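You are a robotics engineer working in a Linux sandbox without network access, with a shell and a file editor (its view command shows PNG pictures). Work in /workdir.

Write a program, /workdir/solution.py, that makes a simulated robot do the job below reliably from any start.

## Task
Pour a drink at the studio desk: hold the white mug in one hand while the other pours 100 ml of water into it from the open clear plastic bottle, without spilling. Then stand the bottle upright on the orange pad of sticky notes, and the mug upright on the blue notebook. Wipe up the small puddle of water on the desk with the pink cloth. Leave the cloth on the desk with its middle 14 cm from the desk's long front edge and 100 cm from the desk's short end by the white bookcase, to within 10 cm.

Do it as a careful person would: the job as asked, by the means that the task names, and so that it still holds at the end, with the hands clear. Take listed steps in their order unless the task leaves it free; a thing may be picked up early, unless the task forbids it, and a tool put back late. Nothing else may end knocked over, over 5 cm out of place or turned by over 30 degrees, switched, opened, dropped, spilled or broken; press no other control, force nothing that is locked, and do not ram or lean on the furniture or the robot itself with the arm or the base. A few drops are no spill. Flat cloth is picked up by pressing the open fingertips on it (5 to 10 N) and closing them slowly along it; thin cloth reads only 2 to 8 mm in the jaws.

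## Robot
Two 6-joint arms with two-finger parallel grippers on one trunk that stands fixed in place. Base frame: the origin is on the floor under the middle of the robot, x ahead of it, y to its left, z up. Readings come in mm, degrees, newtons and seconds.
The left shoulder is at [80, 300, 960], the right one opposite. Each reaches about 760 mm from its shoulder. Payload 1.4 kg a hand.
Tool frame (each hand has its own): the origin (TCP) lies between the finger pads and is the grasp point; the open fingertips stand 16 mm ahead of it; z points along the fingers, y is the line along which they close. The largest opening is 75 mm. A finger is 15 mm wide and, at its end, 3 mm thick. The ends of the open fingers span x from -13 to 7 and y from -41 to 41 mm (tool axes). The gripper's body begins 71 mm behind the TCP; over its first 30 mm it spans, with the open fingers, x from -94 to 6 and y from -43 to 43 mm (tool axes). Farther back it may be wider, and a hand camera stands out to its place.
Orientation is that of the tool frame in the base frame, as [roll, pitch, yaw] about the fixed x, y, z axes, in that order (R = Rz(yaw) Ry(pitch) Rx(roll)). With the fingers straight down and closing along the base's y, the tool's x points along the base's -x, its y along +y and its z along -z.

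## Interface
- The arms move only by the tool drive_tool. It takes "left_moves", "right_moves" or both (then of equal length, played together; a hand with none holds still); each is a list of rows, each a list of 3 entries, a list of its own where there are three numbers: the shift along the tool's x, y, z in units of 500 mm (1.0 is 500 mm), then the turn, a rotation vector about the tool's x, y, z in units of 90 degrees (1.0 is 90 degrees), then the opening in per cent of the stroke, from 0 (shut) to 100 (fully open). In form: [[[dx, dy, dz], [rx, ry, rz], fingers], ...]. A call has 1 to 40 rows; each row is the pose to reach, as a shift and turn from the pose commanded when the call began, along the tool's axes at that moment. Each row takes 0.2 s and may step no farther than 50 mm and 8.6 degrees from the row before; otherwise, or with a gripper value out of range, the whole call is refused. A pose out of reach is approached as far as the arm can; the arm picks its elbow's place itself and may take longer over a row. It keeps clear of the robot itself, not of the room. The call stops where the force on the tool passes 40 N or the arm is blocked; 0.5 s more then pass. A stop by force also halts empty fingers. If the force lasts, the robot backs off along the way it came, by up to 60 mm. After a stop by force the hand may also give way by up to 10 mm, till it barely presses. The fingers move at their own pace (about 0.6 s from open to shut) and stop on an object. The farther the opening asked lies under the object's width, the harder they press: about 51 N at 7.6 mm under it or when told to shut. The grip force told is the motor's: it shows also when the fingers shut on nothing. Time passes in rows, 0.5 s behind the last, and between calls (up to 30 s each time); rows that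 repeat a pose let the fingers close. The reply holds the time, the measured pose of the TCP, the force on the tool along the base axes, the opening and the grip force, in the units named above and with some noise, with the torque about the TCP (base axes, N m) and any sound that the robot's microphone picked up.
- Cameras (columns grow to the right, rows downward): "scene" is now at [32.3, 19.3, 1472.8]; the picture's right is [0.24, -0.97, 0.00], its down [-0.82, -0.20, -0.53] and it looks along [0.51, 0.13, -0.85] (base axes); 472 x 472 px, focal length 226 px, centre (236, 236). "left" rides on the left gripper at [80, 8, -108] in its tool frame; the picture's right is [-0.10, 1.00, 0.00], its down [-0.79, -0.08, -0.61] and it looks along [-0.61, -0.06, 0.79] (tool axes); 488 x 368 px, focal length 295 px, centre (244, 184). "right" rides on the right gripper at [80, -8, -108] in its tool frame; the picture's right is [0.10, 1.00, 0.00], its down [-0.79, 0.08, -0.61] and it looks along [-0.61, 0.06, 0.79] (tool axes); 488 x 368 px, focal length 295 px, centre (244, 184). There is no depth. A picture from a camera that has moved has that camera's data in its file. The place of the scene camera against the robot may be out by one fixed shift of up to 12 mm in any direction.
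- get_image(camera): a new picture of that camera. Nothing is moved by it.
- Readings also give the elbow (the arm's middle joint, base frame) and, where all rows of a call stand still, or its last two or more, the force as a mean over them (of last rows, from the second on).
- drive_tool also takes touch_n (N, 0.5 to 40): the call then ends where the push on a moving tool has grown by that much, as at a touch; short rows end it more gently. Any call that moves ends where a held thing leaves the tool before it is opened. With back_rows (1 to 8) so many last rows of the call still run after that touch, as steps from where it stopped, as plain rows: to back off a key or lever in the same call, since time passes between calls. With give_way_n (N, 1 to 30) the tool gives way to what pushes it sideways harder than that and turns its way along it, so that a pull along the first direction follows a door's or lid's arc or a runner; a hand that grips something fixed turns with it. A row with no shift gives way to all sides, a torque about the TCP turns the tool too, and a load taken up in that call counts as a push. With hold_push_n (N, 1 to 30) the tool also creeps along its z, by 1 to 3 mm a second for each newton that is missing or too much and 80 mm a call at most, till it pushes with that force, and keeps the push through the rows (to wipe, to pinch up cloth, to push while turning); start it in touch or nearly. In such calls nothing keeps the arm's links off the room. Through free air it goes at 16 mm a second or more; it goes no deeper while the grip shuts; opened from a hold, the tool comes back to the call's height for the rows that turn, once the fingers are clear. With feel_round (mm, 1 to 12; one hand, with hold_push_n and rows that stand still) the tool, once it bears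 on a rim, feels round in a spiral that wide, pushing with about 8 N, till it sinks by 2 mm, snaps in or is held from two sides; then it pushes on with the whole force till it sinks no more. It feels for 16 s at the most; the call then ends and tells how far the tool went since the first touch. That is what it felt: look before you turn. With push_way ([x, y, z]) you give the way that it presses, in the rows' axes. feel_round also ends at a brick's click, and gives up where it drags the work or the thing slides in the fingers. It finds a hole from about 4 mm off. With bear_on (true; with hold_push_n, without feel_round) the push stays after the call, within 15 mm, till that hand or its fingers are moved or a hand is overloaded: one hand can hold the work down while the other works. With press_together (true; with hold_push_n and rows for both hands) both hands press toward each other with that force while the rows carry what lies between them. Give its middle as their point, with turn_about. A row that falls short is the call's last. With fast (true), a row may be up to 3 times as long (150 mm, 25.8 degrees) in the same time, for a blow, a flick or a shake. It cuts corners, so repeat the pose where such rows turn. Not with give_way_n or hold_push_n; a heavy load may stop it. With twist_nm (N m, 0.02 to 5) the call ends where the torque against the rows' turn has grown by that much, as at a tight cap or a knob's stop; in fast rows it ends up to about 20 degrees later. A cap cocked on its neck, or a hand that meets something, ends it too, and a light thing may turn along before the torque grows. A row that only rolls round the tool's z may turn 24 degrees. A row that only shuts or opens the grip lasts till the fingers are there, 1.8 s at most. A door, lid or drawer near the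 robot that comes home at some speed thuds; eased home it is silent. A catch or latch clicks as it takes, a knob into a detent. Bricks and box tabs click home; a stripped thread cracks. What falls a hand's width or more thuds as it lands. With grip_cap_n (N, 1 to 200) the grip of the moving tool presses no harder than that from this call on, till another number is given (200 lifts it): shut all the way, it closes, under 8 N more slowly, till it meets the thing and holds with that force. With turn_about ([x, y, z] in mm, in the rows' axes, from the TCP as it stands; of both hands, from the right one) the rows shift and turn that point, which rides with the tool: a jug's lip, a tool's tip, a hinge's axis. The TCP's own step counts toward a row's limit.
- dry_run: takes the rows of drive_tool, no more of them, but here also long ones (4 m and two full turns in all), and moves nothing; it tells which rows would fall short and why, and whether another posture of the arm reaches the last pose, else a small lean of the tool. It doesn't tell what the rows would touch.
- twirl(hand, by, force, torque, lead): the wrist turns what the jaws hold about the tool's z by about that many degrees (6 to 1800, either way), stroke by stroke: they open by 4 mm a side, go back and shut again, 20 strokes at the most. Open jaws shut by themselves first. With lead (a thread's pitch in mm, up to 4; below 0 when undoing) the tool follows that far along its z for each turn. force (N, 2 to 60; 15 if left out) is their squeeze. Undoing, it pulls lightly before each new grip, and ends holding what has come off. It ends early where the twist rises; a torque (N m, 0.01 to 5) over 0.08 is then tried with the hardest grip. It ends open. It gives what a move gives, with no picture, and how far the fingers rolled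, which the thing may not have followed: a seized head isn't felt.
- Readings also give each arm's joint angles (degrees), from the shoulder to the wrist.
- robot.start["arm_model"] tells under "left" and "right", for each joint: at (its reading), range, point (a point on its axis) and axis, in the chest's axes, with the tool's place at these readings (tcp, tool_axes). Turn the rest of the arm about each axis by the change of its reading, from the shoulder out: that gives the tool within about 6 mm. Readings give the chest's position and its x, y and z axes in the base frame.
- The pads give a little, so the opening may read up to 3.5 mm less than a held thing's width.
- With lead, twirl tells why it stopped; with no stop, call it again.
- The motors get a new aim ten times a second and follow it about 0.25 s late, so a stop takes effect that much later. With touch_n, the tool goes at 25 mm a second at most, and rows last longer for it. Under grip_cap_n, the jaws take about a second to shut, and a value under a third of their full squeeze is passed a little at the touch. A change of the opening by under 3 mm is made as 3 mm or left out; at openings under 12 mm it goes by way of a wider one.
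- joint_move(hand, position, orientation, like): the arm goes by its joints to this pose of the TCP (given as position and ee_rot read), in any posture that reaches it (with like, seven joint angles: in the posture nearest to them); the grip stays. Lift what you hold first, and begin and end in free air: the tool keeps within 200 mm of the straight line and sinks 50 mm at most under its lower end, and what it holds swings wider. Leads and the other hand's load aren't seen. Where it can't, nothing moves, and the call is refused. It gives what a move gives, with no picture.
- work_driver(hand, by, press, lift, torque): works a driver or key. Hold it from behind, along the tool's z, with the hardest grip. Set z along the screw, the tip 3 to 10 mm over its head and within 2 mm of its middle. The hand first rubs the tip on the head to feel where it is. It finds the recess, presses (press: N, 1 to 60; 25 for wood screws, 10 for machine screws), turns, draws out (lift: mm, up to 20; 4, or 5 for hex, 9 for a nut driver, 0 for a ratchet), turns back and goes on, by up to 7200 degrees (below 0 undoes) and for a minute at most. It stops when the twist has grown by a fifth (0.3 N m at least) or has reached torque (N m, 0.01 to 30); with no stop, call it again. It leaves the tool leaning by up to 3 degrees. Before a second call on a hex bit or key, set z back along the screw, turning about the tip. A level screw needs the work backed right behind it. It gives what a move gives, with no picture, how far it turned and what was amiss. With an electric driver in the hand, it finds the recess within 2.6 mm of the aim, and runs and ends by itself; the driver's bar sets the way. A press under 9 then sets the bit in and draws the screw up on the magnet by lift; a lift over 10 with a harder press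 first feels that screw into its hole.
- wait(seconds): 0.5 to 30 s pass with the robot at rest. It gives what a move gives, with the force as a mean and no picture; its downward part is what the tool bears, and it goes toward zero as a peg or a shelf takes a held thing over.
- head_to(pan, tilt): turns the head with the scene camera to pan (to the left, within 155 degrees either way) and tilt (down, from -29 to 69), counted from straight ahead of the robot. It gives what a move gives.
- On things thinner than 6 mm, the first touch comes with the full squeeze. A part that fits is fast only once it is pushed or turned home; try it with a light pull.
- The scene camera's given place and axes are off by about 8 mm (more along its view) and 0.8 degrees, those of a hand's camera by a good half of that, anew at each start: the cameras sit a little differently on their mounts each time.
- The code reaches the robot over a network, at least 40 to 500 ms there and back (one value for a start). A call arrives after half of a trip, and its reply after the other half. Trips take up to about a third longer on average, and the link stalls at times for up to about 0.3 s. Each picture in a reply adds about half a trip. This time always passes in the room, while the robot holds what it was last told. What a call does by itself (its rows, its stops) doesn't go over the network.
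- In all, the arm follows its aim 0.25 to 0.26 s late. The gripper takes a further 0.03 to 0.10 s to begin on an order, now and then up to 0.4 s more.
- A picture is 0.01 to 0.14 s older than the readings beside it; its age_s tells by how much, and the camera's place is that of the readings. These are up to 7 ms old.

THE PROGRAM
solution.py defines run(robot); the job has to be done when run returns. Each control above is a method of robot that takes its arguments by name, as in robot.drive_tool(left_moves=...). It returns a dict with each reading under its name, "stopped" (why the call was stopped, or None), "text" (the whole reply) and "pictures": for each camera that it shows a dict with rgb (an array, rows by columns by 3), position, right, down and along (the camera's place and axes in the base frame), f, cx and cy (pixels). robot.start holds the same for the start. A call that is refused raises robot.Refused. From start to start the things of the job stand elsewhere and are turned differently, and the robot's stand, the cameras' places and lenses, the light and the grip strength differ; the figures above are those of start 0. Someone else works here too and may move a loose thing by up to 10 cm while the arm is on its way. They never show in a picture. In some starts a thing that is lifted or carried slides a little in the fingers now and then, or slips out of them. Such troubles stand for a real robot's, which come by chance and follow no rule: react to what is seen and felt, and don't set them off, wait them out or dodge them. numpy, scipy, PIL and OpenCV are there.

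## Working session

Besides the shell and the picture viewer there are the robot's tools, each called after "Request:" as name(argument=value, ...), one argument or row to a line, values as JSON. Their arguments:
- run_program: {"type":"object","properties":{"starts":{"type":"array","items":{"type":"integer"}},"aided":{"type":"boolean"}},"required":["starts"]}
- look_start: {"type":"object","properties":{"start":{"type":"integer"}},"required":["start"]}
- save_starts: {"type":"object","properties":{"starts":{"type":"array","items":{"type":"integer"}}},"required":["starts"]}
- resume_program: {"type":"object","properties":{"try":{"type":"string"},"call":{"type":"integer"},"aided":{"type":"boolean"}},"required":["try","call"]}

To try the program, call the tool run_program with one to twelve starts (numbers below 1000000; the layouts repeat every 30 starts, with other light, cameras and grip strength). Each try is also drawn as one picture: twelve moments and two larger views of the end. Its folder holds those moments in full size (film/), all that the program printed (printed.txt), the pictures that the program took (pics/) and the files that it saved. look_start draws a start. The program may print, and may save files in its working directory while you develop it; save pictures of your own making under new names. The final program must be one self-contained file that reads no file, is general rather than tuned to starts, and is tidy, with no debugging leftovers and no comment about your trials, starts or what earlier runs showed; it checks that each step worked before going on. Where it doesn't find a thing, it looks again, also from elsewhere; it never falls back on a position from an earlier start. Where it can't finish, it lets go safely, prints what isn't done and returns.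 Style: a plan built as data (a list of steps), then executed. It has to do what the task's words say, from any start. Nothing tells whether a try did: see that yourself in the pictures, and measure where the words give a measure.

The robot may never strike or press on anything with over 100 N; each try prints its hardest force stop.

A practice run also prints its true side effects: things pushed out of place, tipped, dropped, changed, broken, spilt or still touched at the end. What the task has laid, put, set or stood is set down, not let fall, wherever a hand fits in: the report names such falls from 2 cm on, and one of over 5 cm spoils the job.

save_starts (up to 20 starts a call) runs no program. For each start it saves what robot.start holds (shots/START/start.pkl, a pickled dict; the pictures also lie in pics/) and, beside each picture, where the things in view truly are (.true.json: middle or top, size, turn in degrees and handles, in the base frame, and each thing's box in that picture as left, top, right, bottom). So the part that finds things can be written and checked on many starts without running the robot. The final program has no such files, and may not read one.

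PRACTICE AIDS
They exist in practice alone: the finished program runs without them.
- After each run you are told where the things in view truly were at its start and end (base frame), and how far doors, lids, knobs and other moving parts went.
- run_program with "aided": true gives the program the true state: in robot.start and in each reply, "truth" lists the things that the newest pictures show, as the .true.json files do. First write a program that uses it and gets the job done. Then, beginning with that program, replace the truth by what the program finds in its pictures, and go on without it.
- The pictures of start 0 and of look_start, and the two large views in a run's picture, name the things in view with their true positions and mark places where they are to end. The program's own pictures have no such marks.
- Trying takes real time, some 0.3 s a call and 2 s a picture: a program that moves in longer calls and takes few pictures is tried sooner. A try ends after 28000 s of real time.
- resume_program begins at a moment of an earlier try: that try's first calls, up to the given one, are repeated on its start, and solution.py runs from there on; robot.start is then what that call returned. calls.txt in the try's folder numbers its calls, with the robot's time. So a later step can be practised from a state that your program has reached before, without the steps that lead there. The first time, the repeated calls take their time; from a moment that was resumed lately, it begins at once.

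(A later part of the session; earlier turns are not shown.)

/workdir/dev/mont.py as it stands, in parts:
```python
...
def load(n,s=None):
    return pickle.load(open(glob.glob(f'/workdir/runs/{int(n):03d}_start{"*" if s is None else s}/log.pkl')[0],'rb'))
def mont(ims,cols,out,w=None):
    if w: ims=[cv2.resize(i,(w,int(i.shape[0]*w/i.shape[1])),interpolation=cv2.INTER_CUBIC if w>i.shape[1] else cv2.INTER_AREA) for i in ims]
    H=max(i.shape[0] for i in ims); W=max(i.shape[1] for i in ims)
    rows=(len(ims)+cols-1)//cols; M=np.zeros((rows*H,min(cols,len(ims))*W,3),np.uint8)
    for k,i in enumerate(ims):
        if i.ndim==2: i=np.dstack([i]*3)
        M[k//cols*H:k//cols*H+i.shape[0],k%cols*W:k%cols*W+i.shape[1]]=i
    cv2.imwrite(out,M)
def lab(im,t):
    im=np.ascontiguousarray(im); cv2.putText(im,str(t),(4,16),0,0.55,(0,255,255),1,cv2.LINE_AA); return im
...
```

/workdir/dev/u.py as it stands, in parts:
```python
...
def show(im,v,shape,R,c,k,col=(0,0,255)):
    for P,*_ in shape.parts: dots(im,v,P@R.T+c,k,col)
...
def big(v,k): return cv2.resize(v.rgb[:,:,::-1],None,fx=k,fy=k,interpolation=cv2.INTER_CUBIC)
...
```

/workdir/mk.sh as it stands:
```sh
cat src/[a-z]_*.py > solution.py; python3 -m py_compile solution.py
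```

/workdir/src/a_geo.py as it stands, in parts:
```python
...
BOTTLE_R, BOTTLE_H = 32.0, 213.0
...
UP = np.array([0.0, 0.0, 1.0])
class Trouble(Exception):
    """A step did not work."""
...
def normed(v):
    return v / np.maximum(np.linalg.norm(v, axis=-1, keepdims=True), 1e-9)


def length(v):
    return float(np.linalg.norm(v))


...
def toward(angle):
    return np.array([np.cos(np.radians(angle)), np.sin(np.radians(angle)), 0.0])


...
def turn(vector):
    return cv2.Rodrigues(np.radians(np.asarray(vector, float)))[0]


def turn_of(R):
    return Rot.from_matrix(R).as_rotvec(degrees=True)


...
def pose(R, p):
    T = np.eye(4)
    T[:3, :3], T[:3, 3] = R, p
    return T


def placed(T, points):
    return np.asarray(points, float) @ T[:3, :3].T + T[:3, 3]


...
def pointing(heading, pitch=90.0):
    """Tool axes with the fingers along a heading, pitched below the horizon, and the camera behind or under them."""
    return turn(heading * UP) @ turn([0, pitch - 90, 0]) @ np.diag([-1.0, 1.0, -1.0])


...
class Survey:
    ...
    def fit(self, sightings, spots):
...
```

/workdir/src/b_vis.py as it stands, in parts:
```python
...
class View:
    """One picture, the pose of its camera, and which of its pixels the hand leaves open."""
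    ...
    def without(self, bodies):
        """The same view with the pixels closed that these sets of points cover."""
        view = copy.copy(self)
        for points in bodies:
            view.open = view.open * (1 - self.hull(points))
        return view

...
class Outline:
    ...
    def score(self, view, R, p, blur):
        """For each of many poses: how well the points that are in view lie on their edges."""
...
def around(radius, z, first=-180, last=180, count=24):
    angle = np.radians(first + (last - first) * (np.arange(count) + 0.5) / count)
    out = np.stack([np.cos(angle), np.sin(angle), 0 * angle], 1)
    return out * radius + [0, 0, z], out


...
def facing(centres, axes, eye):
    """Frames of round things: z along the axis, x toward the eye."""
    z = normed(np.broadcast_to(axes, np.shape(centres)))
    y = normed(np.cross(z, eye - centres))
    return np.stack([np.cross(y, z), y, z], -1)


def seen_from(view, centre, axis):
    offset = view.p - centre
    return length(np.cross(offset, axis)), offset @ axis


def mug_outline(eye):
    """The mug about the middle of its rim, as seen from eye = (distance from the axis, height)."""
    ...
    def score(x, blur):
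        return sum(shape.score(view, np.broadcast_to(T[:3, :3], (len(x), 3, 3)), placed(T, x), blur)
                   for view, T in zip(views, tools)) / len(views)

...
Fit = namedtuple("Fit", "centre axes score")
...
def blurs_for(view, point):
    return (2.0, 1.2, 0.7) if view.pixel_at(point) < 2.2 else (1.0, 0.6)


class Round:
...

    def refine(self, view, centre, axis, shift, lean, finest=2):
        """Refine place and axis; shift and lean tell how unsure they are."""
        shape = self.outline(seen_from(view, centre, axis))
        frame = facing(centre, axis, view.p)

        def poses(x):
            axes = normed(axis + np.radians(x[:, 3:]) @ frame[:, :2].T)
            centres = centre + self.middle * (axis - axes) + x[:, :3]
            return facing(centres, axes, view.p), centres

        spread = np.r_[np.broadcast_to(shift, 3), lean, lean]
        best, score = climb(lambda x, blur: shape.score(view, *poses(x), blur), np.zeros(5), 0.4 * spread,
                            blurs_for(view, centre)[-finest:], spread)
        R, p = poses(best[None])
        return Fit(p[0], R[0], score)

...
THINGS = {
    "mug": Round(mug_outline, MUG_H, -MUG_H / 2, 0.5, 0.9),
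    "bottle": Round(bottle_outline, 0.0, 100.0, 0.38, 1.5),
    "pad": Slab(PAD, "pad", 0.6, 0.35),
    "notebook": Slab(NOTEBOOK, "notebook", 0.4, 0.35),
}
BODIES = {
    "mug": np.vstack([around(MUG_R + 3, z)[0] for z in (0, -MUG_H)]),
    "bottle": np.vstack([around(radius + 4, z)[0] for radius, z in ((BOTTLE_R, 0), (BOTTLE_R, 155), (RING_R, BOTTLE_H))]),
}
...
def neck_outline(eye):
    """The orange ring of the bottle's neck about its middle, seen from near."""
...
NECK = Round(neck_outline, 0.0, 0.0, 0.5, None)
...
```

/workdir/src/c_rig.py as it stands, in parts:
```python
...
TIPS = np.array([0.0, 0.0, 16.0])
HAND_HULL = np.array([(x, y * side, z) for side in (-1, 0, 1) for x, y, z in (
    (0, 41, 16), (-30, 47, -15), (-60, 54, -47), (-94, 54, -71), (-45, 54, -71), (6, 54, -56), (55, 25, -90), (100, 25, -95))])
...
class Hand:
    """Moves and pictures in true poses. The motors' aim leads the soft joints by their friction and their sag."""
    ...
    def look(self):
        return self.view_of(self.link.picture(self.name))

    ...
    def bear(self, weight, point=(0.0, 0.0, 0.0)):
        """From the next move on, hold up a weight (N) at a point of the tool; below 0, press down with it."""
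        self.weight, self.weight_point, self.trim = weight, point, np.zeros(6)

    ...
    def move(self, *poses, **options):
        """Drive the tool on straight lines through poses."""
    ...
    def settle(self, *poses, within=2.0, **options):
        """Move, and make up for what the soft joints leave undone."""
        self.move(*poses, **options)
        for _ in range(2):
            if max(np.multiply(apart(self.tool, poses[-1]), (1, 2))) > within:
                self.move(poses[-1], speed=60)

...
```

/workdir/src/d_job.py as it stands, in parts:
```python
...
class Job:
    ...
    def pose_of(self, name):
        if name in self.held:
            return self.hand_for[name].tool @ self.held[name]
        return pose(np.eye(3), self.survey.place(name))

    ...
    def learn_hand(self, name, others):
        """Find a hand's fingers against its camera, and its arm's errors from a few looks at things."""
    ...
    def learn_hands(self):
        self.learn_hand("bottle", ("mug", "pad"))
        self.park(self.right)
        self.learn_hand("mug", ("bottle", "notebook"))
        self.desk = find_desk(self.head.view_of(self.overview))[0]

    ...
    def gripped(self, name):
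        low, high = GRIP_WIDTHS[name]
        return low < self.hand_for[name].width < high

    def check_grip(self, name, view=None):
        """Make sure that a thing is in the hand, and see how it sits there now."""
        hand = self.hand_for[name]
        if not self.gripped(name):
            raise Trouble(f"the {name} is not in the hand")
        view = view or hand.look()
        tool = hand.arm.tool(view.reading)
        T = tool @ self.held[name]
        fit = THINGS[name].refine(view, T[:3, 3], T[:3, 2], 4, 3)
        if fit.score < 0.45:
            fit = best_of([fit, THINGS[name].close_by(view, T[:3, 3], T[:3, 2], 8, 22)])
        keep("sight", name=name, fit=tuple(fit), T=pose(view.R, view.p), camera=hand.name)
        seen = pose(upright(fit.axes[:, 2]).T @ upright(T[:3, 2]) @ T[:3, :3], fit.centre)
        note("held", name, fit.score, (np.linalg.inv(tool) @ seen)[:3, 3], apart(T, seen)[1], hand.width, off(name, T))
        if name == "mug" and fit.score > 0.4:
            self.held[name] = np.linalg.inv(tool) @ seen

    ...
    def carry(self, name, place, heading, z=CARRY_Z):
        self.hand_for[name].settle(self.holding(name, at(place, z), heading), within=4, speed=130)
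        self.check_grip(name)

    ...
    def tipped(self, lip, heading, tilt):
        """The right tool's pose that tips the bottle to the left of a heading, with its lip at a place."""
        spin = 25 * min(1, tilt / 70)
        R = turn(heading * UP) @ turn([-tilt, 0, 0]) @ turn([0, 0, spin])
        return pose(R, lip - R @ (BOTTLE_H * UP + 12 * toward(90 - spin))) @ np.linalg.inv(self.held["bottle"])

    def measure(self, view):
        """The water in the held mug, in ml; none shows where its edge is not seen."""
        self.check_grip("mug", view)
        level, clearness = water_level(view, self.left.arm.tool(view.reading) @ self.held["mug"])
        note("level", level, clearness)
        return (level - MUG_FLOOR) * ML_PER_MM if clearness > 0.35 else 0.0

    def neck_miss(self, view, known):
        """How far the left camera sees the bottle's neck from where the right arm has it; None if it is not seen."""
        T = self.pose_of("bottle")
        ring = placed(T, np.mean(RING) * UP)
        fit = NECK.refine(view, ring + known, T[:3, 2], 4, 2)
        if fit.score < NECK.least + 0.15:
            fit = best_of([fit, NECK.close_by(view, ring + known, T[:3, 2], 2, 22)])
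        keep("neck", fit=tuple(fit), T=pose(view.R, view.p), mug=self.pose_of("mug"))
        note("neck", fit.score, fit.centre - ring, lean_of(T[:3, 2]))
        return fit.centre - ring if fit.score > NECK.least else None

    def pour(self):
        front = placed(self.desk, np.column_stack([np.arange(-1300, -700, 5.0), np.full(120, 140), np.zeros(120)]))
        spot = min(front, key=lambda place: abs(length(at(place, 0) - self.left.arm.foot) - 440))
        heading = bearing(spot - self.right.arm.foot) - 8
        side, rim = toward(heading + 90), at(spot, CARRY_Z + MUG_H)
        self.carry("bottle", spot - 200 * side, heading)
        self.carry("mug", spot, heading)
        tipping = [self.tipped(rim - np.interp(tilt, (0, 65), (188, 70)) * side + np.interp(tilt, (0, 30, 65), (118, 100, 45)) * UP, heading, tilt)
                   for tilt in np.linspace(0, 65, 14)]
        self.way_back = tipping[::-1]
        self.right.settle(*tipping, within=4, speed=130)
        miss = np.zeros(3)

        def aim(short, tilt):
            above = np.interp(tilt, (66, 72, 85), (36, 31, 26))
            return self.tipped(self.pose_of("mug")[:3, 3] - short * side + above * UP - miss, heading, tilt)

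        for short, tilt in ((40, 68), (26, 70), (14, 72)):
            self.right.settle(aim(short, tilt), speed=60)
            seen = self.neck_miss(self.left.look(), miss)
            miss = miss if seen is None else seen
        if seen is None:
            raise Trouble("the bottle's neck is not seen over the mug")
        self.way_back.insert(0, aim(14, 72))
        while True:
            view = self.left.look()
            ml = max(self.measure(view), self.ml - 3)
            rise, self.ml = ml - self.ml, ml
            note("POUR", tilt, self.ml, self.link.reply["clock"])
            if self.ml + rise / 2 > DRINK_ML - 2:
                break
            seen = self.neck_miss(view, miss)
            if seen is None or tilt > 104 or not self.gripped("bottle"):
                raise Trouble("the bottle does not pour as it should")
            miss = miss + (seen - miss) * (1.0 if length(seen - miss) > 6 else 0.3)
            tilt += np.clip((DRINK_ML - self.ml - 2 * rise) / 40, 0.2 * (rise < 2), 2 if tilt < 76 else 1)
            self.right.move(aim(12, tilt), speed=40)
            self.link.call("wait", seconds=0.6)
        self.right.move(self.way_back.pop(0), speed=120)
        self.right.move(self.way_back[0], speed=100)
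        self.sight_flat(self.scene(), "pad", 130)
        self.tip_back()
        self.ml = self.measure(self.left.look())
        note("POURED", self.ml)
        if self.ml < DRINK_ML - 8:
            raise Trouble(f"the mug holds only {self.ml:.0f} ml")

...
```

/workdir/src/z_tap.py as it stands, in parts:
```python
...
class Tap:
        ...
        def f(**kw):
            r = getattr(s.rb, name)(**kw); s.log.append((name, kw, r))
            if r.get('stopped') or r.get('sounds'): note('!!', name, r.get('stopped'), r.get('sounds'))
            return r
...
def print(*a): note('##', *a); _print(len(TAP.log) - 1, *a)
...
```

Request:
run_program(
  starts=[0],
  aided=true,
)

```text
start 0: the program ran to its end; ended at 345 s after 201 calls; force stops 0; side effects: none; picture: runs/010_start0/film.png
truly, at the start (base frame, mm): mug middle [552.0, 83.0, 797.0], turned -36.0 degrees; water bottle middle [556.0, -87.0, 856.0], turned -129.0 degrees; sticky notes middle [677.0, -265.0, 755.0], turned -46.0 degrees; blue notebook middle [321.0, 206.0, 758.0], turned 178.0 degrees; pink microfibre cloth middle [481.0, 629.0, 756.0], its own corners [[393.0, 558.0, 752.0], [403.0, 554.0, 754.0], [404.0, 554.0, 757.0], [399.0, 569.0, 763.0]], 28% lying open; desk side leaf top [750.0, -198.0, 750.0], turned -45.0 degrees; notebook cover middle [321.0, 206.0, 767.0], turned to -0.0 degrees (shut 0.0, open 178.0); ratchet screwdriver middle [259.0, 434.0, 768.0], turned -123.0 degrees; fourth encoder knob middle [243.0, 644.0, 870.0], turned to -0.0 degrees (shut -140.0, open 140.0); fifteenth encoder knob middle [177.0, 615.0, 828.0], turned to -0.0 degrees (shut -140.0, open 140.0); seventh encoder knob middle [209.0, 646.0, 856.0], turned to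 -0.0 degrees (shut -140.0, open 140.0); third encoder knob middle [225.0, 662.0, 870.0], turned to -0.0 degrees (shut -140.0, open 140.0); battery charger middle [735.0, 127.0, 765.0], turned -45.0 degrees; knob controller middle [199.0, 654.0, 832.0], turned -46.0 degrees; fourteenth encoder knob middle [159.0, 633.0, 828.0], turned to -0.0 degrees (shut -140.0, open 140.0); tenth encoder knob middle [175.0, 649.0, 842.0], turned to -0.0 degrees (shut -140.0, open 140.0)
truly, at the end (base frame, mm): mug middle [311.0, 193.0, 815.0], turned -114.0 degrees; water bottle middle [682.0, -266.0, 866.0], turned -149.0 degrees; sticky notes middle [677.0, -265.0, 755.0], turned -46.0 degrees; blue notebook middle [321.0, 206.0, 758.0], turned 179.0 degrees; pink microfibre cloth middle [497.0, 99.0, 767.0], its own corners [[510.0, 200.0, 751.0], [509.0, 194.0, 755.0], [505.0, 194.0, 758.0], [526.0, 178.0, 763.0]], 18% lying open; desk side leaf top [750.0, -198.0, 750.0], turned -45.0 degrees; ratchet screwdriver middle [259.0, 434.0, 768.0], turned -123.0 degrees; bit case lid middle [255.0, 516.0, 763.0], turned to -0.0 degrees (shut 0.0, open 150.0); bit case middle [255.0, 516.0, 756.0], turned -72.0 degrees; spare lead plug middle [399.0, 613.0, 753.0], turned 61.0 degrees; notebook cover middle [321.0, 206.0, 767.0], turned to -0.0 degrees (shut 0.0, open 178.0); controller cord middle [421.0, 715.0, 778.0]
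truly, parts that move: notebook cover turns from 0 (shut) to 178 (open) degrees: -0 at the start, -0 to -0 on the way, -0 at the end; fourth encoder knob turns from -140 (shut) to 140 (open) degrees: -0 at the start, -0 to -0 on the way, -0 at the end; fifteenth encoder knob turns from -140 (shut) to 140 (open) degrees: -0 at the start, -0 to -0 on the way, -0 at the end; seventh encoder knob turns from -140 (shut) to 140 (open) degrees: -0 at the start, -0 to -0 on the way, -0 at the end; third encoder knob turns from -140 (shut) to 140 (open) degrees: -0 at the start, -0 to -0 on the way, -0 at the end; fourteenth encoder knob turns from -140 (shut) to 140 (open) degrees: -0 at the start, -0 to -0 on the way, -0 at the end; tenth encoder knob turns from -140 (shut) to 140 (open) degrees: -0 at the start, -0 to -0 on the way, -0 at the end; second encoder knob turns from -140 (shut) to 140 (open) degrees: -0 at the start, -0 to -0 on the way, -0 at the end
201 Done; the mug holds about 102 ml.
```

```bash
cd /workdir
cut -c1-130 runs/010_start0/notes.txt | awk '!/ level /' | awk '{ if ($2=="held" && $3=="mug" && NR>40 && NR<110) next; print }'
```

```text
4 mug scene 0.97 [-0.8 -0.2  1.2] [520.1  92.9] NEW
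4 bottle scene 0.8 [-0.7  0.1  1.1] [538.6 -83. ] NEW
4 pad scene 1.0 [  98.2 -260.9    0.8]
4 notebook scene 0.84 [-252.1  204.8   -0.9]
11 bottle right 0.68 [ -1.9  -9.6 -10.9] [550.6 -91.9] 
11 mug right 0.89 [12.5 -2.5  5.5] [529.   86.8] 
11 pad right 0.8 [4.5 3.2 0.9]
11 bottle right 0.84 [  1.4  -0.5 -10.6] [545.5 -89.1] 
11 no mug right 0.39
11 pad right 0.18 [-1.6  4.9 -0.9]
11 bottle right 0.65 [-3.5 -0.1 -7.2] [548.2 -86.6] 
11 mug right 0.63 [-4.2 -0.3  3.5] [532.8  90.6] 
11 pad right 0.8 [-1.8  2.5 -0.8]
11 LEARN right [1.3 3.1 6.7] 0.53 [-0.2 -0.2 -0.2 -1.4 -0.8 -5.  -7.9  2.8  0.4]
19 mug left 1.05 [-5.5  1.7  1.4] [532.8  92.8] 
19 bottle left 0.51 [ -5.    1.6 -14.1] [548.9 -88.7] 
19 notebook left 0.0 [ 0. -0.  0.]
19 mug left 1.05 [-1.3  2.9  3.2] [534.3  90.7] 
19 bottle left 0.68 [ 8.9 -1.3 -3.1] [548.5 -88.2] 
19 notebook left 0.0 [ 0. -0.  0.]
19 mug left 1.06 [0.5 1.2 1.4] [534.9  90.6] 
19 bottle left 0.5 [-1.8  1.  -6.3] [548.8 -88. ] 
19 notebook left 0.0 [ 0. -0.  0.]
19 LEARN left [-4.5  4.5  6.5] 0.46 [ -0.2   0.7  -0.3  -2.7   0.1  -0.4 -11.8  -2.5   0.8]
21 mug left 1.06 [-0.2  1.2  1.4] [535.5  90.4] 
21 GRASP 136.2 90 325
26 mug left 0.99 [1.2 1.1 0.2] [536.4  90.1] 
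30 mug left 0.96 [ 0.8  1.1 -0.7] [536.5  90.3] 
32 at [ 0.1  0.9 -2.3] 0.85 [ 1.2  3.  -2.2]
34 held mug 0.69 [-11.4 -36.8  -6.2] 1.51 7.0 T[-0.8  1.9  2.8] 0/0
36 held mug 0.68 [-11.6 -36.8  -5.8] 0.47 7.0 T[-5.1  0.9  3.2] 1/2
38 held mug 0.74 [-11.4 -36.9  -5.9] 0.13 7.0 T[-0.7  5.7  1.2] 1/1
40 bottle right 0.67 [ 1.6  1.2 -6.1] [549.3 -87.4] 
40 pad right 0.85 [-0.4  1.2 -1.1]
42 bottle right 0.91 [ 6.4 -1.1 -3.8] [550.  -87.6] 
44 bottle right 0.66 [ 8.8  4.  -2.2] [552.2 -86.9] 
47 bottle right 0.7 [4.9 1.2 0.3] [553.  -86.6] 
49 at [0.6 1.1 2.8] 0.58 [-2.3 -0.9 -1.1] T[ 3.  -0.4 -0.5] 0/0
51 held bottle 0.5 [105.5   0.5  17. ] 0.1 60.3 T[4.7 0.1 0.3] 0/0
53 held bottle 0.53 [105.8   0.5  16.4] 0.36 60.3 T[ 2.6 -0.3 -2.1] 1/1
55 held bottle 0.48 [105.9   0.8  16.3] 0.42 60.3 T[ 1.6  1.1 -0.8] 1/0
60 neck 0.56 [ 21.6  -7.  -15.3] 68.15
62 neck 0.69 [ 15.1  -6.  -11.1] 69.95
65 neck 0.85 [ 5.7 -5.2 -4.9] 72.06
66 POUR 72 0.0 119.5
66 neck 0.86 [ 4.1 -4.9 -3.9] 72.06
69 POUR 74.0 0.0 122.5
69 neck 0.83 [-0.1 -2.9 -1.1] 74.02
72 POUR 76.0 0.0 125.2
72 neck 0.86 [-2.4 -2.5  0.7] 76.13
75 POUR 77.0 0.0 127.8
75 neck 0.87 [-2.7 -3.3  0.3] 76.97
78 POUR 78.0 0.0 130.4
78 neck 0.84 [-3.2 -3.4  1.5] 77.91
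81 POUR 79.0 0.0 132.9
81 neck 0.85 [-3.  -3.7  1.6] 79.28
84 POUR 80.0 0.0 135.2
84 neck 0.84 [-2.6 -3.8  0.6] 80.07
87 POUR 81.0 0.0 137.8
87 neck 0.82 [-3.3 -3.9  1.8] 81.06
90 POUR 82.0 0.0 140.4
90 neck 0.82 [-2.1 -4.4  1.8] 82.07
93 POUR 83.0 0.0 142.9
93 neck 0.82 [-1.4 -4.3  1. ] 83.09
96 POUR 84.0 0.0 145.5
96 neck 0.83 [-2.4 -3.6  2.3] 83.94
99 POUR 85.0 0.0 148.1
99 neck 0.84 [-2.3 -4.   1.7] 84.99
102 POUR 86.0 0.0 150.6
102 neck 0.84 [-4.6 -3.5  3.9] 86.1
105 POUR 87.0 14.43 153.2
105 neck 0.87 [-2.2 -3.6  1. ] 86.97
108 POUR 88.0 42.33 155.7
108 neck 0.84 [-4.7 -3.8  3.1] 88.3
111 POUR 88.05 59.65 158.1
111 neck 0.83 [-7.  -2.   3.8] 88.21
114 POUR 88.19 72.16 160.4
114 neck 0.87 [-2.9 -3.   1.4] 88.54
117 POUR 88.26 71.2 162.8
117 neck 0.86 [-4.5 -1.7  2.9] 88.5
120 POUR 89.03 75.04 165.2
120 neck 0.87 [-0.9 -4.2  0.9] 88.86
123 POUR 89.46 85.63 167.7
123 neck 0.81 [-4.2 -3.7  3. ] 89.65
126 POUR 89.46 92.36 170.1
126 neck 0.84 [-5.  -2.6  3.9] 89.57
129 POUR 89.46 95.25 172.5
129 neck 0.83 [-5.6 -2.5  2.8] 89.25
132 held mug 0.68 [-10.3 -33.4  -7.9] 0.18 7.0 T[-2.9  1.   0.6] 0/2
132 POUR 89.46 95.25 174.9
132 neck 0.91 [-4.  -3.1  2.4] 89.53
135 held mug 0.65 [-10.4 -33.4  -7.7] 0.05 7.0 T[-3.   1.   0.9] 0/2
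135 POUR 89.66 102.95 177.3
138 pad scene 0.93 [-0.1 -2.7  0.5]
140 held mug 0.72 [-11.3 -36.9  -5.7] 2.43 7.0 T[-2.8  0.9  1.4] 0/2
140 POURED 101.98
143 held mug 0.76 [-11.3 -36.9  -5.7] 0.09 7.0 T[-1.1  4.6  0.7] 1/0
146 held bottle 0.51 [104.8   1.5  18.5] 1.18 60.3 T[2.2 0.9 1.7] 0/0
147 pad scene 0.56 [-1.   4.3 -0.6]
151 down bottle [ 0.1  0.7 -0.3] [3.4, 0.0, -1.3]
156 bottle right 0.69 [ 3.5  0.2 -3.7] [ 679.2 -267.7] NEW
156 pad right 0.64 [-2.3 -1.  -0.4]
156 STOOD bottle -34.94
159 held mug 0.74 [-11.5 -37.1  -5.4] 0.09 6.7 T[-0.6  6.3  1. ] 1/0
160 notebook left 0.58 [-0.4 -3.2 -2.5]
164 down mug [-0.   0.1 -0.4] [-1.1, 0.1, -0.6]
169 mug left 1.0 [-3.1  1.5  6.4] [321.5 203.9] NEW
169 notebook left 0.64 [ 2.4 -3.9 -2.4]
169 STOOD mug -73.67
175 PUDDLE [483.2 377.4 750. ] 0.59 0.25
177 cloth left 22112 [484.8 620.2 760. ]
179 cloth left 23984 [480.8 632.6 760. ]
181 cloth left 21360 [481.5 637.1 760. ]
184 pinch 8.4 [-0.   1.1  3.3] [-0.2, -0.3, 8.3]
189 wiped 8.1 [-0.6  3.2  6.3] [-5.6, -0.2, 4.3]
192 LEFT 0.16
200 cloth left 16960 [505.3  95.  760. ]
200 LAID [59.3  5.5 10. ] [446.1  89.5 750. ] [40.  0.  0.]
201 ## Done; the mug holds about 102 ml.
```

View /workdir/runs/010_start0/film.png

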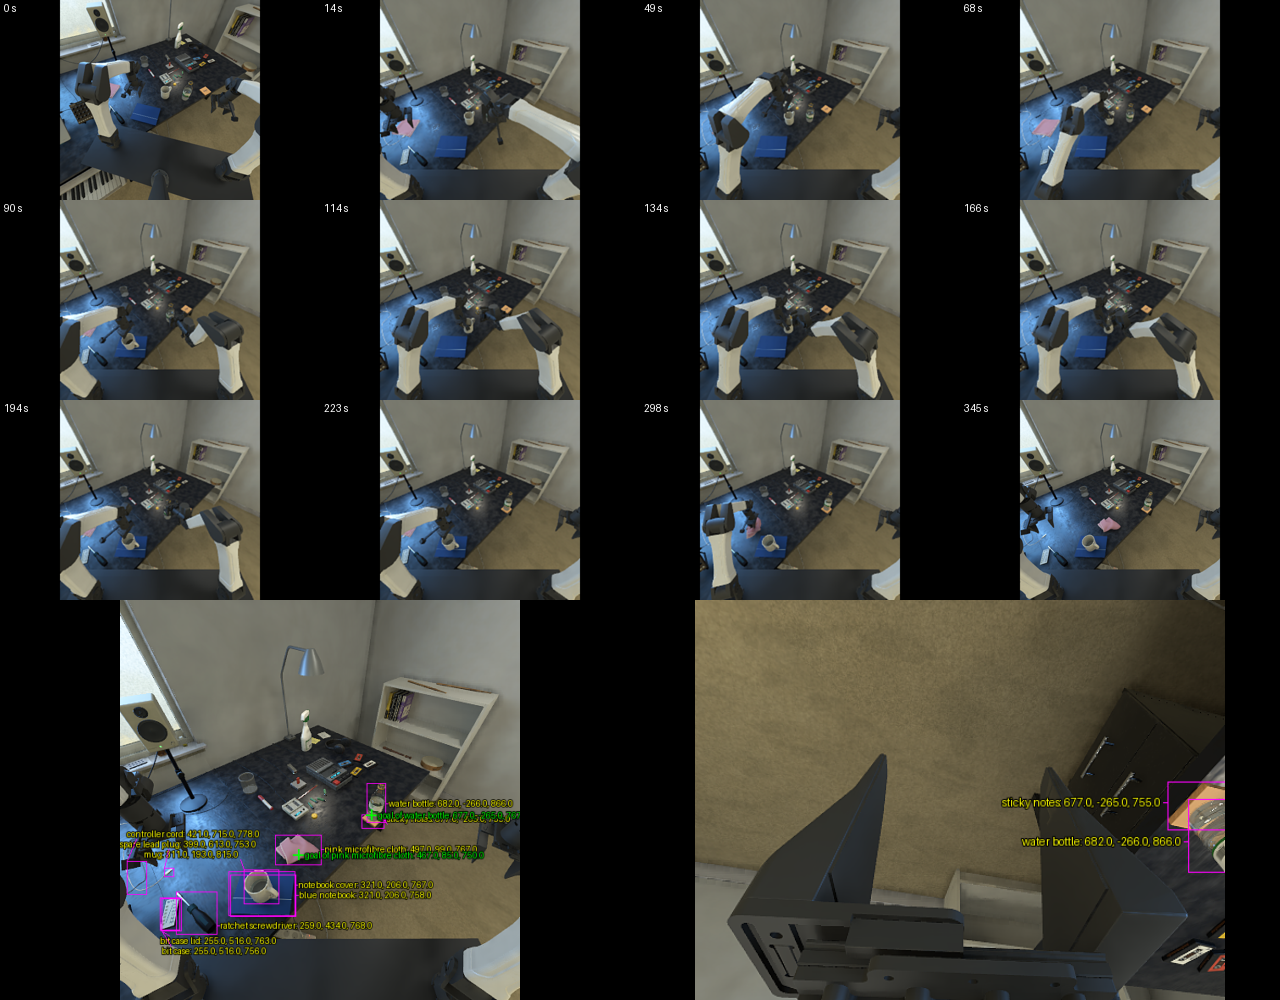

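```bash
cd /workdir; cp solution.py /tmp/keep.py; cat > solution.py <<'E'
import numpy as np
def run(robot):
    robot.drive_tool(left_moves=[[[0,0,-0.02*k],[0,0,0],0] for k in range(1,9)])
    r=robot.drive_tool(left_moves=[[[0,0,0],[0,k*4/90,0],0] for k in range(1,30)])
    print(r['left_ee_rot'],r['left_position'],r['stopped'])
    r=robot.wait(seconds=6); print(r['text'][-300:])
    robot.get_image(camera='left'); robot.get_image(camera='scene')
E
python3 - <<'E'
exec(open('/workdir/dev/u.py').read())
print(turn_of(pointing(0,90).T@pointing(0,0)))
E
```

```text
[ -0. -90.  -0.]
```

```bash
cd /workdir; sed -i 's|k\*4/90|-k*4/90|' solution.py
```

```text
(no output)
```

Request:
resume_program(
  try="010_start0",
  call=159,
  aided=true,
)

```text
start 0: the program ran to its end; ended at 236 s after 5 calls; force stops 0; side effects: tea mug tipped; spilled 94 ml or g; tea mug is still touched; something was spilt; picture: runs/011_start0/film.png
truly, at the start (base frame, mm): mug middle [552.0, 83.0, 797.0], turned -36.0 degrees; water bottle middle [556.0, -87.0, 856.0], turned -129.0 degrees; sticky notes middle [677.0, -265.0, 755.0], turned -46.0 degrees; blue notebook middle [321.0, 206.0, 758.0], turned 178.0 degrees; pink microfibre cloth middle [481.0, 629.0, 756.0], its own corners [[393.0, 558.0, 752.0], [403.0, 554.0, 754.0], [404.0, 554.0, 757.0], [399.0, 569.0, 763.0]], 28% lying open; desk side leaf top [750.0, -198.0, 750.0], turned -45.0 degrees; notebook cover middle [321.0, 206.0, 767.0], turned to -0.0 degrees (shut 0.0, open 178.0); ratchet screwdriver middle [259.0, 434.0, 768.0], turned -123.0 degrees; fourth encoder knob middle [243.0, 644.0, 870.0], turned to -0.0 degrees (shut -140.0, open 140.0); fifteenth encoder knob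 middle [177.0, 615.0, 828.0], turned to -0.0 degrees (shut -140.0, open 140.0); seventh encoder knob middle [209.0, 646.0, 856.0], turned to -0.0 degrees (shut -140.0, open 140.0); third encoder knob middle [225.0, 662.0, 870.0], turned to -0.0 degrees (shut -140.0, open 140.0); battery charger middle [735.0, 127.0, 765.0], turned -45.0 degrees; knob controller middle [199.0, 654.0, 832.0], turned -46.0 degrees; fourteenth encoder knob middle [159.0, 633.0, 828.0], turned to -0.0 degrees (shut -140.0, open 140.0); tenth encoder knob middle [175.0, 649.0, 842.0], turned to -0.0 degrees (shut -140.0, open 140.0)
truly, at the end (base frame, mm): mug middle [332.0, 179.0, 977.0], turned -122.0 degrees; water bottle middle [682.0, -266.0, 866.0], turned -149.0 degrees; sticky notes middle [677.0, -265.0, 755.0], turned -46.0 degrees; blue notebook middle [321.0, 206.0, 758.0], turned 178.0 degrees; pink microfibre cloth middle [481.0, 629.0, 756.0], its own corners [[393.0, 558.0, 752.0], [403.0, 554.0, 754.0], [404.0, 554.0, 757.0], [399.0, 569.0, 763.0]], 28% lying open; desk side leaf top [750.0, -198.0, 750.0], turned -45.0 degrees; notebook cover middle [321.0, 206.0, 767.0], turned to -0.0 degrees (shut 0.0, open 178.0); ratchet screwdriver middle [259.0, 434.0, 768.0], turned -123.0 degrees; controller plug middle [273.0, 632.0, 856.0], turned 44.0 degrees; knob controller middle [199.0, 654.0, 832.0], turned -46.0 degrees
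truly, parts that move: notebook cover turns from 0 (shut) to 178 (open) degrees: -0 at the start, -0 to -0 on the way, -0 at the end; fourth encoder knob turns from -140 (shut) to 140 (open) degrees: -0 at the start, -0 to -0 on the way, -0 at the end; fifteenth encoder knob turns from -140 (shut) to 140 (open) degrees: -0 at the start, -0 to -0 on the way, -0 at the end; seventh encoder knob turns from -140 (shut) to 140 (open) degrees: -0 at the start, -0 to -0 on the way, -0 at the end; third encoder knob turns from -140 (shut) to 140 (open) degrees: -0 at the start, -0 to -0 on the way, -0 at the end; fourteenth encoder knob turns from -140 (shut) to 140 (open) degrees: -0 at the start, -0 to -0 on the way, -0 at the end; tenth encoder knob turns from -140 (shut) to 140 (open) degrees: -0 at the start, -0 to -0 on the way, -0 at the end; second encoder knob turns from -140 (shut) to 140 (open) degrees: -0 at the start, -0 to -0 on the way, -0 at the end
[-124.3, 82.3, -159.0] [333.5, 245.4, 956.1] None
wrist_torque: [-0.01, -0.02, -0.03]
right_width: 75.1
right_grip_force: 0.0
right_joint angles: [-34.2, 16.8, 0.0, 81.3, 83.9, 90.7, 5.5]
right_elbow: [139.9, -354.0, 1213.0]
chest position: [0.1, 0.0, 960.0]
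chest axes: [[1.0, 0.0, 0.0], [0.0, 1.0, 0.0], [0.0, 0.0, 1.0]]
head pan, tilt: [0.0, 45.0]
```

```bash
cd /workdir; cat > dev/empty.py <<'E'
import numpy as np
from scipy.spatial.transform import Rotation as Rot
def run(robot):
    r=robot.start; R=Rot.from_euler('xyz',r['left_ee_rot'],degrees=True); p=np.array(r['left_position'])
    out=p-[60,300,0]; out[2]=0; out/=np.linalg.norm(out)
    goal=np.array([60,300,1060])+560*out; d=R.inv().apply(goal-p)
    robot.drive_tool(left_moves=[[list(d*k/20/500),[0,0,0],0] for k in range(1,21)][:8])
    w=R.inv().apply(-np.cross([0,0,1],out))*115
    r=robot.drive_tool(left_moves=[[list(d*0.6*min(1,k/20)/500),list(w*k/32/90),0] for k in range(1,33)])
    r=robot.wait(seconds=8)
    print('tilt',np.degrees(np.arccos(-Rot.from_euler('xyz',r['left_ee_rot'],degrees=True).as_matrix()[2,2])))
E
cp dev/empty.py solution.py
```

```text
(no output)
```

Request:
resume_program(
  try="010_start0",
  call=159,
)

```text
start 0: the program ran to its end; ended at 239 s after 3 calls; force stops 0; side effects: tea mug tipped; spilled 103 ml or g; tea mug is still touched; something was spilt; picture: runs/012_start0/film.png
truly, at the start (base frame, mm): mug middle [552.0, 83.0, 797.0], turned -36.0 degrees; water bottle middle [556.0, -87.0, 856.0], turned -129.0 degrees; sticky notes middle [677.0, -265.0, 755.0], turned -46.0 degrees; blue notebook middle [321.0, 206.0, 758.0], turned 178.0 degrees; pink microfibre cloth middle [481.0, 629.0, 756.0], its own corners [[393.0, 558.0, 752.0], [403.0, 554.0, 754.0], [404.0, 554.0, 757.0], [399.0, 569.0, 763.0]], 28% lying open; desk side leaf top [750.0, -198.0, 750.0], turned -45.0 degrees; notebook cover middle [321.0, 206.0, 767.0], turned to -0.0 degrees (shut 0.0, open 178.0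); ratchet screwdriver middle [259.0, 434.0, 768.0], turned -123.0 degrees; fourth encoder knob middle [243.0, 644.0, 870.0], turned to -0.0 degrees (shut -140.0, open 140.0); fifteenth encoder knob middle [177.0, 615.0, 828.0], turned to -0.0 degrees (shut -140.0, open 140.0); seventh encoder knob middle [209.0, 646.0, 856.0], turned to -0.0 degrees (shut -140.0, open 140.0); third encoder knob middle [225.0, 662.0, 870.0], turned to -0.0 degrees (shut -140.0, open 140.0); battery charger middle [735.0, 127.0, 765.0], turned -45.0 degrees; knob controller middle [199.0, 654.0, 832.0], turned -46.0 degrees; fourteenth encoder knob middle [159.0, 633.0, 828.0], turned to -0.0 degrees (shut -140.0, open 140.0); tenth encoder knob middle [175.0, 649.0, 842.0], turned to -0.0 degrees (shut -140.0, open 140.0)
truly, at the end (base frame, mm): mug middle [626.0, 128.0, 1056.0], turned -98.0 degrees; water bottle middle [682.0, -266.0, 866.0], turned -149.0 degrees; sticky notes middle [677.0, -265.0, 755.0], turned -46.0 degrees; blue notebook middle [321.0, 206.0, 758.0], turned 178.0 degrees; desk side leaf top [750.0, -198.0, 750.0], turned -45.0 degrees; battery charger middle [735.0, 127.0, 765.0], turned -45.0 degrees; lid middle [693.0, 28.0, 756.0], turned -45.0 degrees; rechargeable cell middle [766.0, 47.0, 757.0], turned -59.0 degrees; marker pen middle [792.0, 297.0, 759.0], turned 43.0 degrees; rechargeable cell middle [805.0, 32.0, 757.0], turned -39.0 degrees; notebook cover middle [321.0, 206.0, 767.0], turned to -0.0 degrees (shut 0.0, open 178.0); rechargeable cell middle [813.0, -10.0, 757.0], turned -24.0 degrees; pencil middle [877.0, 71.0, 754.0], turned -41.0 degrees; memory stick dock middle [933.0, 127.0, 762.0], turned -45.0 degrees
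truly, parts that move: notebook cover turns from 0 (shut) to 178 (open) degrees: -0 at the start, -0 to -0 on the way, -0 at the end; fourth encoder knob turns from -140 (shut) to 140 (open) degrees: -0 at the start, -0 to -0 on the way, -0 at the end; fifteenth encoder knob turns from -140 (shut) to 140 (open) degrees: -0 at the start, -0 to -0 on the way, -0 at the end; seventh encoder knob turns from -140 (shut) to 140 (open) degrees: -0 at the start, -0 to -0 on the way, -0 at the end; third encoder knob turns from -140 (shut) to 140 (open) degrees: -0 at the start, -0 to -0 on the way, -0 at the end; fourteenth encoder knob turns from -140 (shut) to 140 (open) degrees: -0 at the start, -0 to -0 on the way, -0 at the end; tenth encoder knob turns from -140 (shut) to 140 (open) degrees: -0 at the start, -0 to -0 on the way, -0 at the end; bit case lid turns from 0 (shut) to 150 (open) degrees: -0 at the start, -0 to -0 on the way, -0 at the end
tilt 107.08493508837365
```

```bash
cd /workdir; cp /tmp/keep.py solution.py
cat > dev/nk.py <<'E'
exec(open('/workdir/dev/u.py').read())
run=sys.argv[1].split('.'); L=load(*run); N=pickle.load(open(glob.glob(f'/workdir/runs/{int(run[0]):03d}_start{run[1] if len(run)>1 else "*"}/notes.pkl')[0],'rb'))
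sel=eval(sys.argv[2]); ims=[]
for i,tag,d in N:
    if tag=='neck' and i in sel:
        v=View(L[i][2]['pictures']['left'],d['T'],'left',None); im=np.clip(big(v,2)*1.5,0,255).astype(np.uint8); f=Fit(*d['fit']); show(im,v,neck_outline(seen_from(v,f.centre,f.axes[:,2])),f.axes,f.centre,2)
        M=d['mug']; show(im,v,mug_outline(seen_from(v,M[:3,3],M[:3,2])),facing(M[:3,3],M[:3,2],v.p),M[:3,3],2,(0,255,0))
        ims.append(lab(im[100:640,:600],f"{i} {f.score:.2f}"))
mont(ims,4,'/workdir/v/m.png',400)
E
python3 dev/nk.py 10 "[60,62,65,72,105,114,129,132]"
```

```text
(no output)
```

View /workdir/v/m.png

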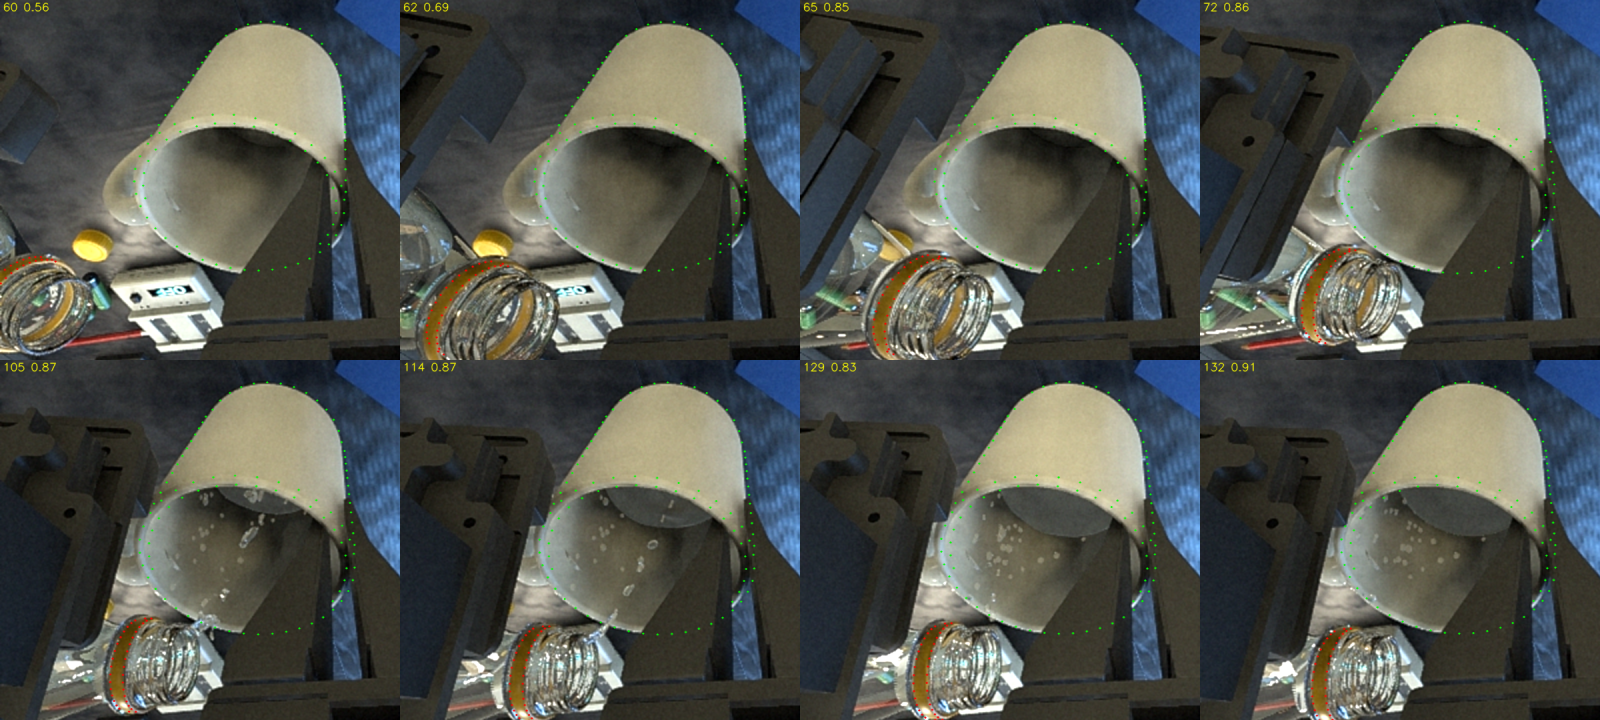

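```bash
cd /workdir; cat > /tmp/c.py <<'E'
exec(open('/workdir/dev/u.py').read())
from scipy.spatial import cKDTree
def box(x,y,z,s=5): return np.stack(np.meshgrid(*[np.linspace(a,b,int((b-a)/s)+2) for a,b in (x,y,z)]),-1).reshape(-1,3)
def handpts(w): return np.vstack([box((-94,6),(-48,48),(-105,-71)),box((-80,-8),(-36,36),(-200,-105)),box((0,100),(-25,25),(-135,-90)),box((-61,6),(-w/2-19,w/2+19),(-71,-47))])
Lh=handpts(7); Rh=handpts(60)
held_m=pose(np.diag([-1.,1,-1]),(-11.4,-36.9,-5.9))
R=pointing(0,10); held_b=np.linalg.inv(pose(R,108*UP+4*R[:,2]))
mug=np.vstack([around(39,z,count=60)[0] for z in np.arange(-95,1,5.)]); hnd=np.vstack([around(39+38*np.cos(a),-47+36*np.sin(a),count=90)[0] for a in np.radians(np.arange(-80,91,10))])
bot=np.vstack([around(r,z,count=40)[0] for z,r in [(213,14),(208,14),(200,16),(193,14),(185,17),(175,23),(165,28),(155,31),(145,32)]])
def tipped(lip,tilt,spin,hb):
    R=turn([-tilt,0,0])@turn([0,0,spin]); B=pose(R,lip-R@(BOTTLE_H*UP+12*toward(90-spin))); return B,B@np.linalg.inv(hb)
d=lambda A,B: cKDTree(A).query(B)[0].min()
for gh,pitch in ((108,10),(100,10)):
  R=pointing(0,pitch); hb=np.linalg.inv(pose(R,gh*UP+4*R[:,2]))
  for spin,dh in ((25,0),(25,-15),(15,0),(15,-15),(5,-15),(0,0)):
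    o=[]
    for tilt in (72,85,100):
        above=np.interp(tilt,(66,72,85),(36,31,26)); B,TR=tipped(np.array([0,-12,above]),tilt,spin,hb)
        TL=pose(turn(dh*UP),np.zeros(3))@np.linalg.inv(held_m); Rp=placed(TR,Rh); Lp=placed(TL,Lh); Bp=placed(B,bot)
        o.append(np.array([d(Rp,Lp),d(Rp,mug),d(Rp,hnd),d(Bp,Lp),d(Bp,mug),d(Bp,hnd)]).round())
    print(gh,spin,dh,*o)
E
python3 /tmp/c.py
```

```text
108 25 0 [25. 26. 19. 13. 11. 11.] [12. 30. 22. 14. 15. 20.] [ 3. 32. 33. 13. 25. 33.]
108 25 -15 [28. 26. 19. 12. 11. 11.] [14. 30. 22. 14. 15. 20.] [ 7. 32. 33. 12. 25. 33.]
108 15 0 [29. 20.  9. 13. 11. 11.] [20. 23. 13. 14. 15. 20.] [ 5. 24. 21. 13. 25. 33.]
108 15 -15 [31. 20.  9. 12. 11. 11.] [20. 23. 13. 14. 15. 20.] [17. 24. 21. 12. 25. 33.]
108 5 -15 [33. 13.  0. 12. 11. 11.] [28. 15.  5. 14. 15. 20.] [25. 17. 10. 12. 25. 33.]
108 0 0 [34.  9.  1. 13. 11. 12.] [24. 12.  2. 14. 15. 20.] [ 8. 14.  4. 13. 25. 33.]
100 25 0 [31. 31. 19. 13. 11. 11.] [18. 33. 25. 14. 15. 20.] [ 8. 35. 35. 13. 25. 33.]
100 25 -15 [34. 31. 19. 12. 11. 11.] [22. 33. 25. 14. 15. 20.] [ 6. 35. 35. 12. 25. 33.]
100 15 0 [34. 24.  9. 13. 11. 11.] [24. 25. 16. 14. 15. 20.] [13. 27. 23. 13. 25. 33.]
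100 15 -15 [36. 24.  9. 12. 11. 11.] [26. 25. 16. 14. 15. 20.] [16. 27. 23. 12. 25. 33.]
100 5 -15 [38. 16.  1. 12. 11. 11.] [33. 17.  8. 14. 15. 20.] [26. 20. 12. 12. 25. 33.]
100 0 0 [38. 12.  2. 13. 11. 12.] [32. 14.  3. 14. 15. 20.] [16. 17.  7. 13. 25. 33.]
```

```bash
cd /workdir; python3 - <<'E'
s=open('src/b_vis.py').read()
s=s.replace('''    def refine(self, view, centre, axis, shift, lean, finest=2):''','''    def score(self, view, centre, axis):
        shape = self.outline(seen_from(view, centre, axis))
        return float(shape.score(view, facing(centre[None], axis, view.p), centre[None], blurs_for(view, centre)[-1])[0])

    def refine(self, view, centre, axis, shift, lean):''').replace("blurs_for(view, centre)[-finest:]","blurs_for(view, centre)[-2:]")
open('src/b_vis.py','w').write(s)
s=open('src/c_rig.py').read()
s=s.replace('''HAND_HULL =''','''HAND_BODY = np.array([(x, y, z) for x in (-98, 10) for y in (-54, 54) for z in (-110, -47)], float)
HAND_HULL =''')
open('src/c_rig.py','w').write(s)
s=open('src/d_job.py').read()
s=s.replace('''self.learn_hand("mug", ("bottle", "notebook"))''','''self.learn_hand("mug", ("bottle",))''')
s=s.replace('''    def check_grip(self, name, view=None):
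        """Make sure that a thing is in the hand, and see how it sits there now."""
''','''    def check_grip(self, name, view=None):
        """Make sure that a thing is in the hand, and see how it sits there now; a given view may show only part of it."""
''')
s=s.replace('''        view = view or hand.look()
        tool = hand.arm.tool(view.reading)
''','''        gain, view = (0.08, view) if view else (0.0, hand.look())
        tool = hand.arm.tool(view.reading)
''')
s=s.replace('''        if name == "mug" and fit.score > 0.4:''','''        if name == "mug" and fit.score > max(0.4, THINGS[name].score(view, T[:3, 3], T[:3, 2]) + gain):''')
s=s.replace("spin = 25 * min(1, tilt / 70)","spin = 18 * min(1, tilt / 70)")
s=s.replace('''        self.check_grip("mug", view)
        level''','''        level''')
s=s.replace('''        return fit.centre - ring if fit.score > NECK.least else None
''','''        if fit.score < NECK.least:
            return None
        change, sight = fit.centre - ring - known, normed(ring - view.p)
        change -= (0.5 if fit.score > NECK.least + 0.25 else 1.0) * (change @ sight) * sight
        return known + change * (1.0 if length(change) > 4 else 0.4)
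''')
s=s.replace('''self.carry("mug", spot, heading)''','''self.carry("mug", spot, heading - 15)''')
s=s.replace('''        for short, tilt in ((40, 68), (26, 70), (14, 72)):
            self.right.settle(aim(short, tilt), speed=60)
            seen = self.neck_miss(self.left.look(), miss)
''','''        def look():
            return self.left.look().without([placed(self.right.tool, HAND_BODY)])

        for short, tilt in ((32, 68), (20, 70), (14, 72)):
            self.right.settle(aim(short, tilt), speed=60)
            seen = self.neck_miss(look(), miss)
''')
s=s.replace('''            view = self.left.look()
            ml = max''','''            view = look()
            self.check_grip("mug", view.without([placed(self.pose_of("bottle"), BODIES["bottle"]) + miss]))
            ml = max''')
s=s.replace('''            seen = self.neck_miss(view, miss)
            if seen is None or tilt > 104 or not self.gripped("bottle"):
                raise Trouble("the bottle does not pour as it should")
            miss = miss + (seen - miss) * (1.0 if length(seen - miss) > 6 else 0.3)
''','''            miss = self.neck_miss(view, miss)
            if miss is None or tilt > 104 or not self.gripped("bottle"):
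                raise Trouble("the bottle does not pour as it should")
''')
s=s.replace("self.right.move(aim(12, tilt), speed=40)","self.right.move(aim(13, tilt), speed=40)")
s=s.replace('''        self.ml = self.measure(self.left.look())
''','''        self.check_grip("mug")
        self.ml = self.measure(self.left.look())
''')
open('src/d_job.py','w').write(s)
E
sh mk.sh; cat > dev/rep.py <<'E'
# compact report of runs: python3 dev/rep.py RUN
import sys,glob,re
for d in sorted(glob.glob(f'/workdir/runs/{int(sys.argv[1]):03d}_start*'),key=lambda d:int(d.split('start')[1])):
    try: T=open(d+'/notes.txt').read().splitlines()
    except Exception: print(d,'no notes'); continue
    g=lambda k:[l for l in T if len(l.split())>1 and l.split()[1]==k]
    print('==',d.split('start')[1],'| grasp',[' '.join(l.split()[2:4]) for l in g('GRASP')],'| stood',[l.split()[-1] for l in g('STOOD')],'| pud',[' '.join(l.split()[-2:]) for l in g('PUDDLE')],[l.split()[-1] for l in g('LEFT')],'| laid',[l.split('[')[1].split(']')[0] for l in g('LAID')])
    P=[l.split() for l in g('POUR')]
    print('  pour',' '.join(f'{float(p[2]):.0f}:{float(p[3]):.0f}' for p in P if float(p[3])>0),'->',[l.split()[-1] for l in g('POURED')],'neck min',min([float(l.split()[2]) for l in g('neck')[2:]]+[9]),'mug min',min([float(l.split()[3]) for l in g('held') if 'mug' in l]+[9]),'bottle min',min([float(l.split()[3]) for l in g('held') if 'bottle' in l]+[9]))
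    for l in g('!!')+g('##')[:-1]: print('  ',l[:170])
E
```

```text
(no output)
```

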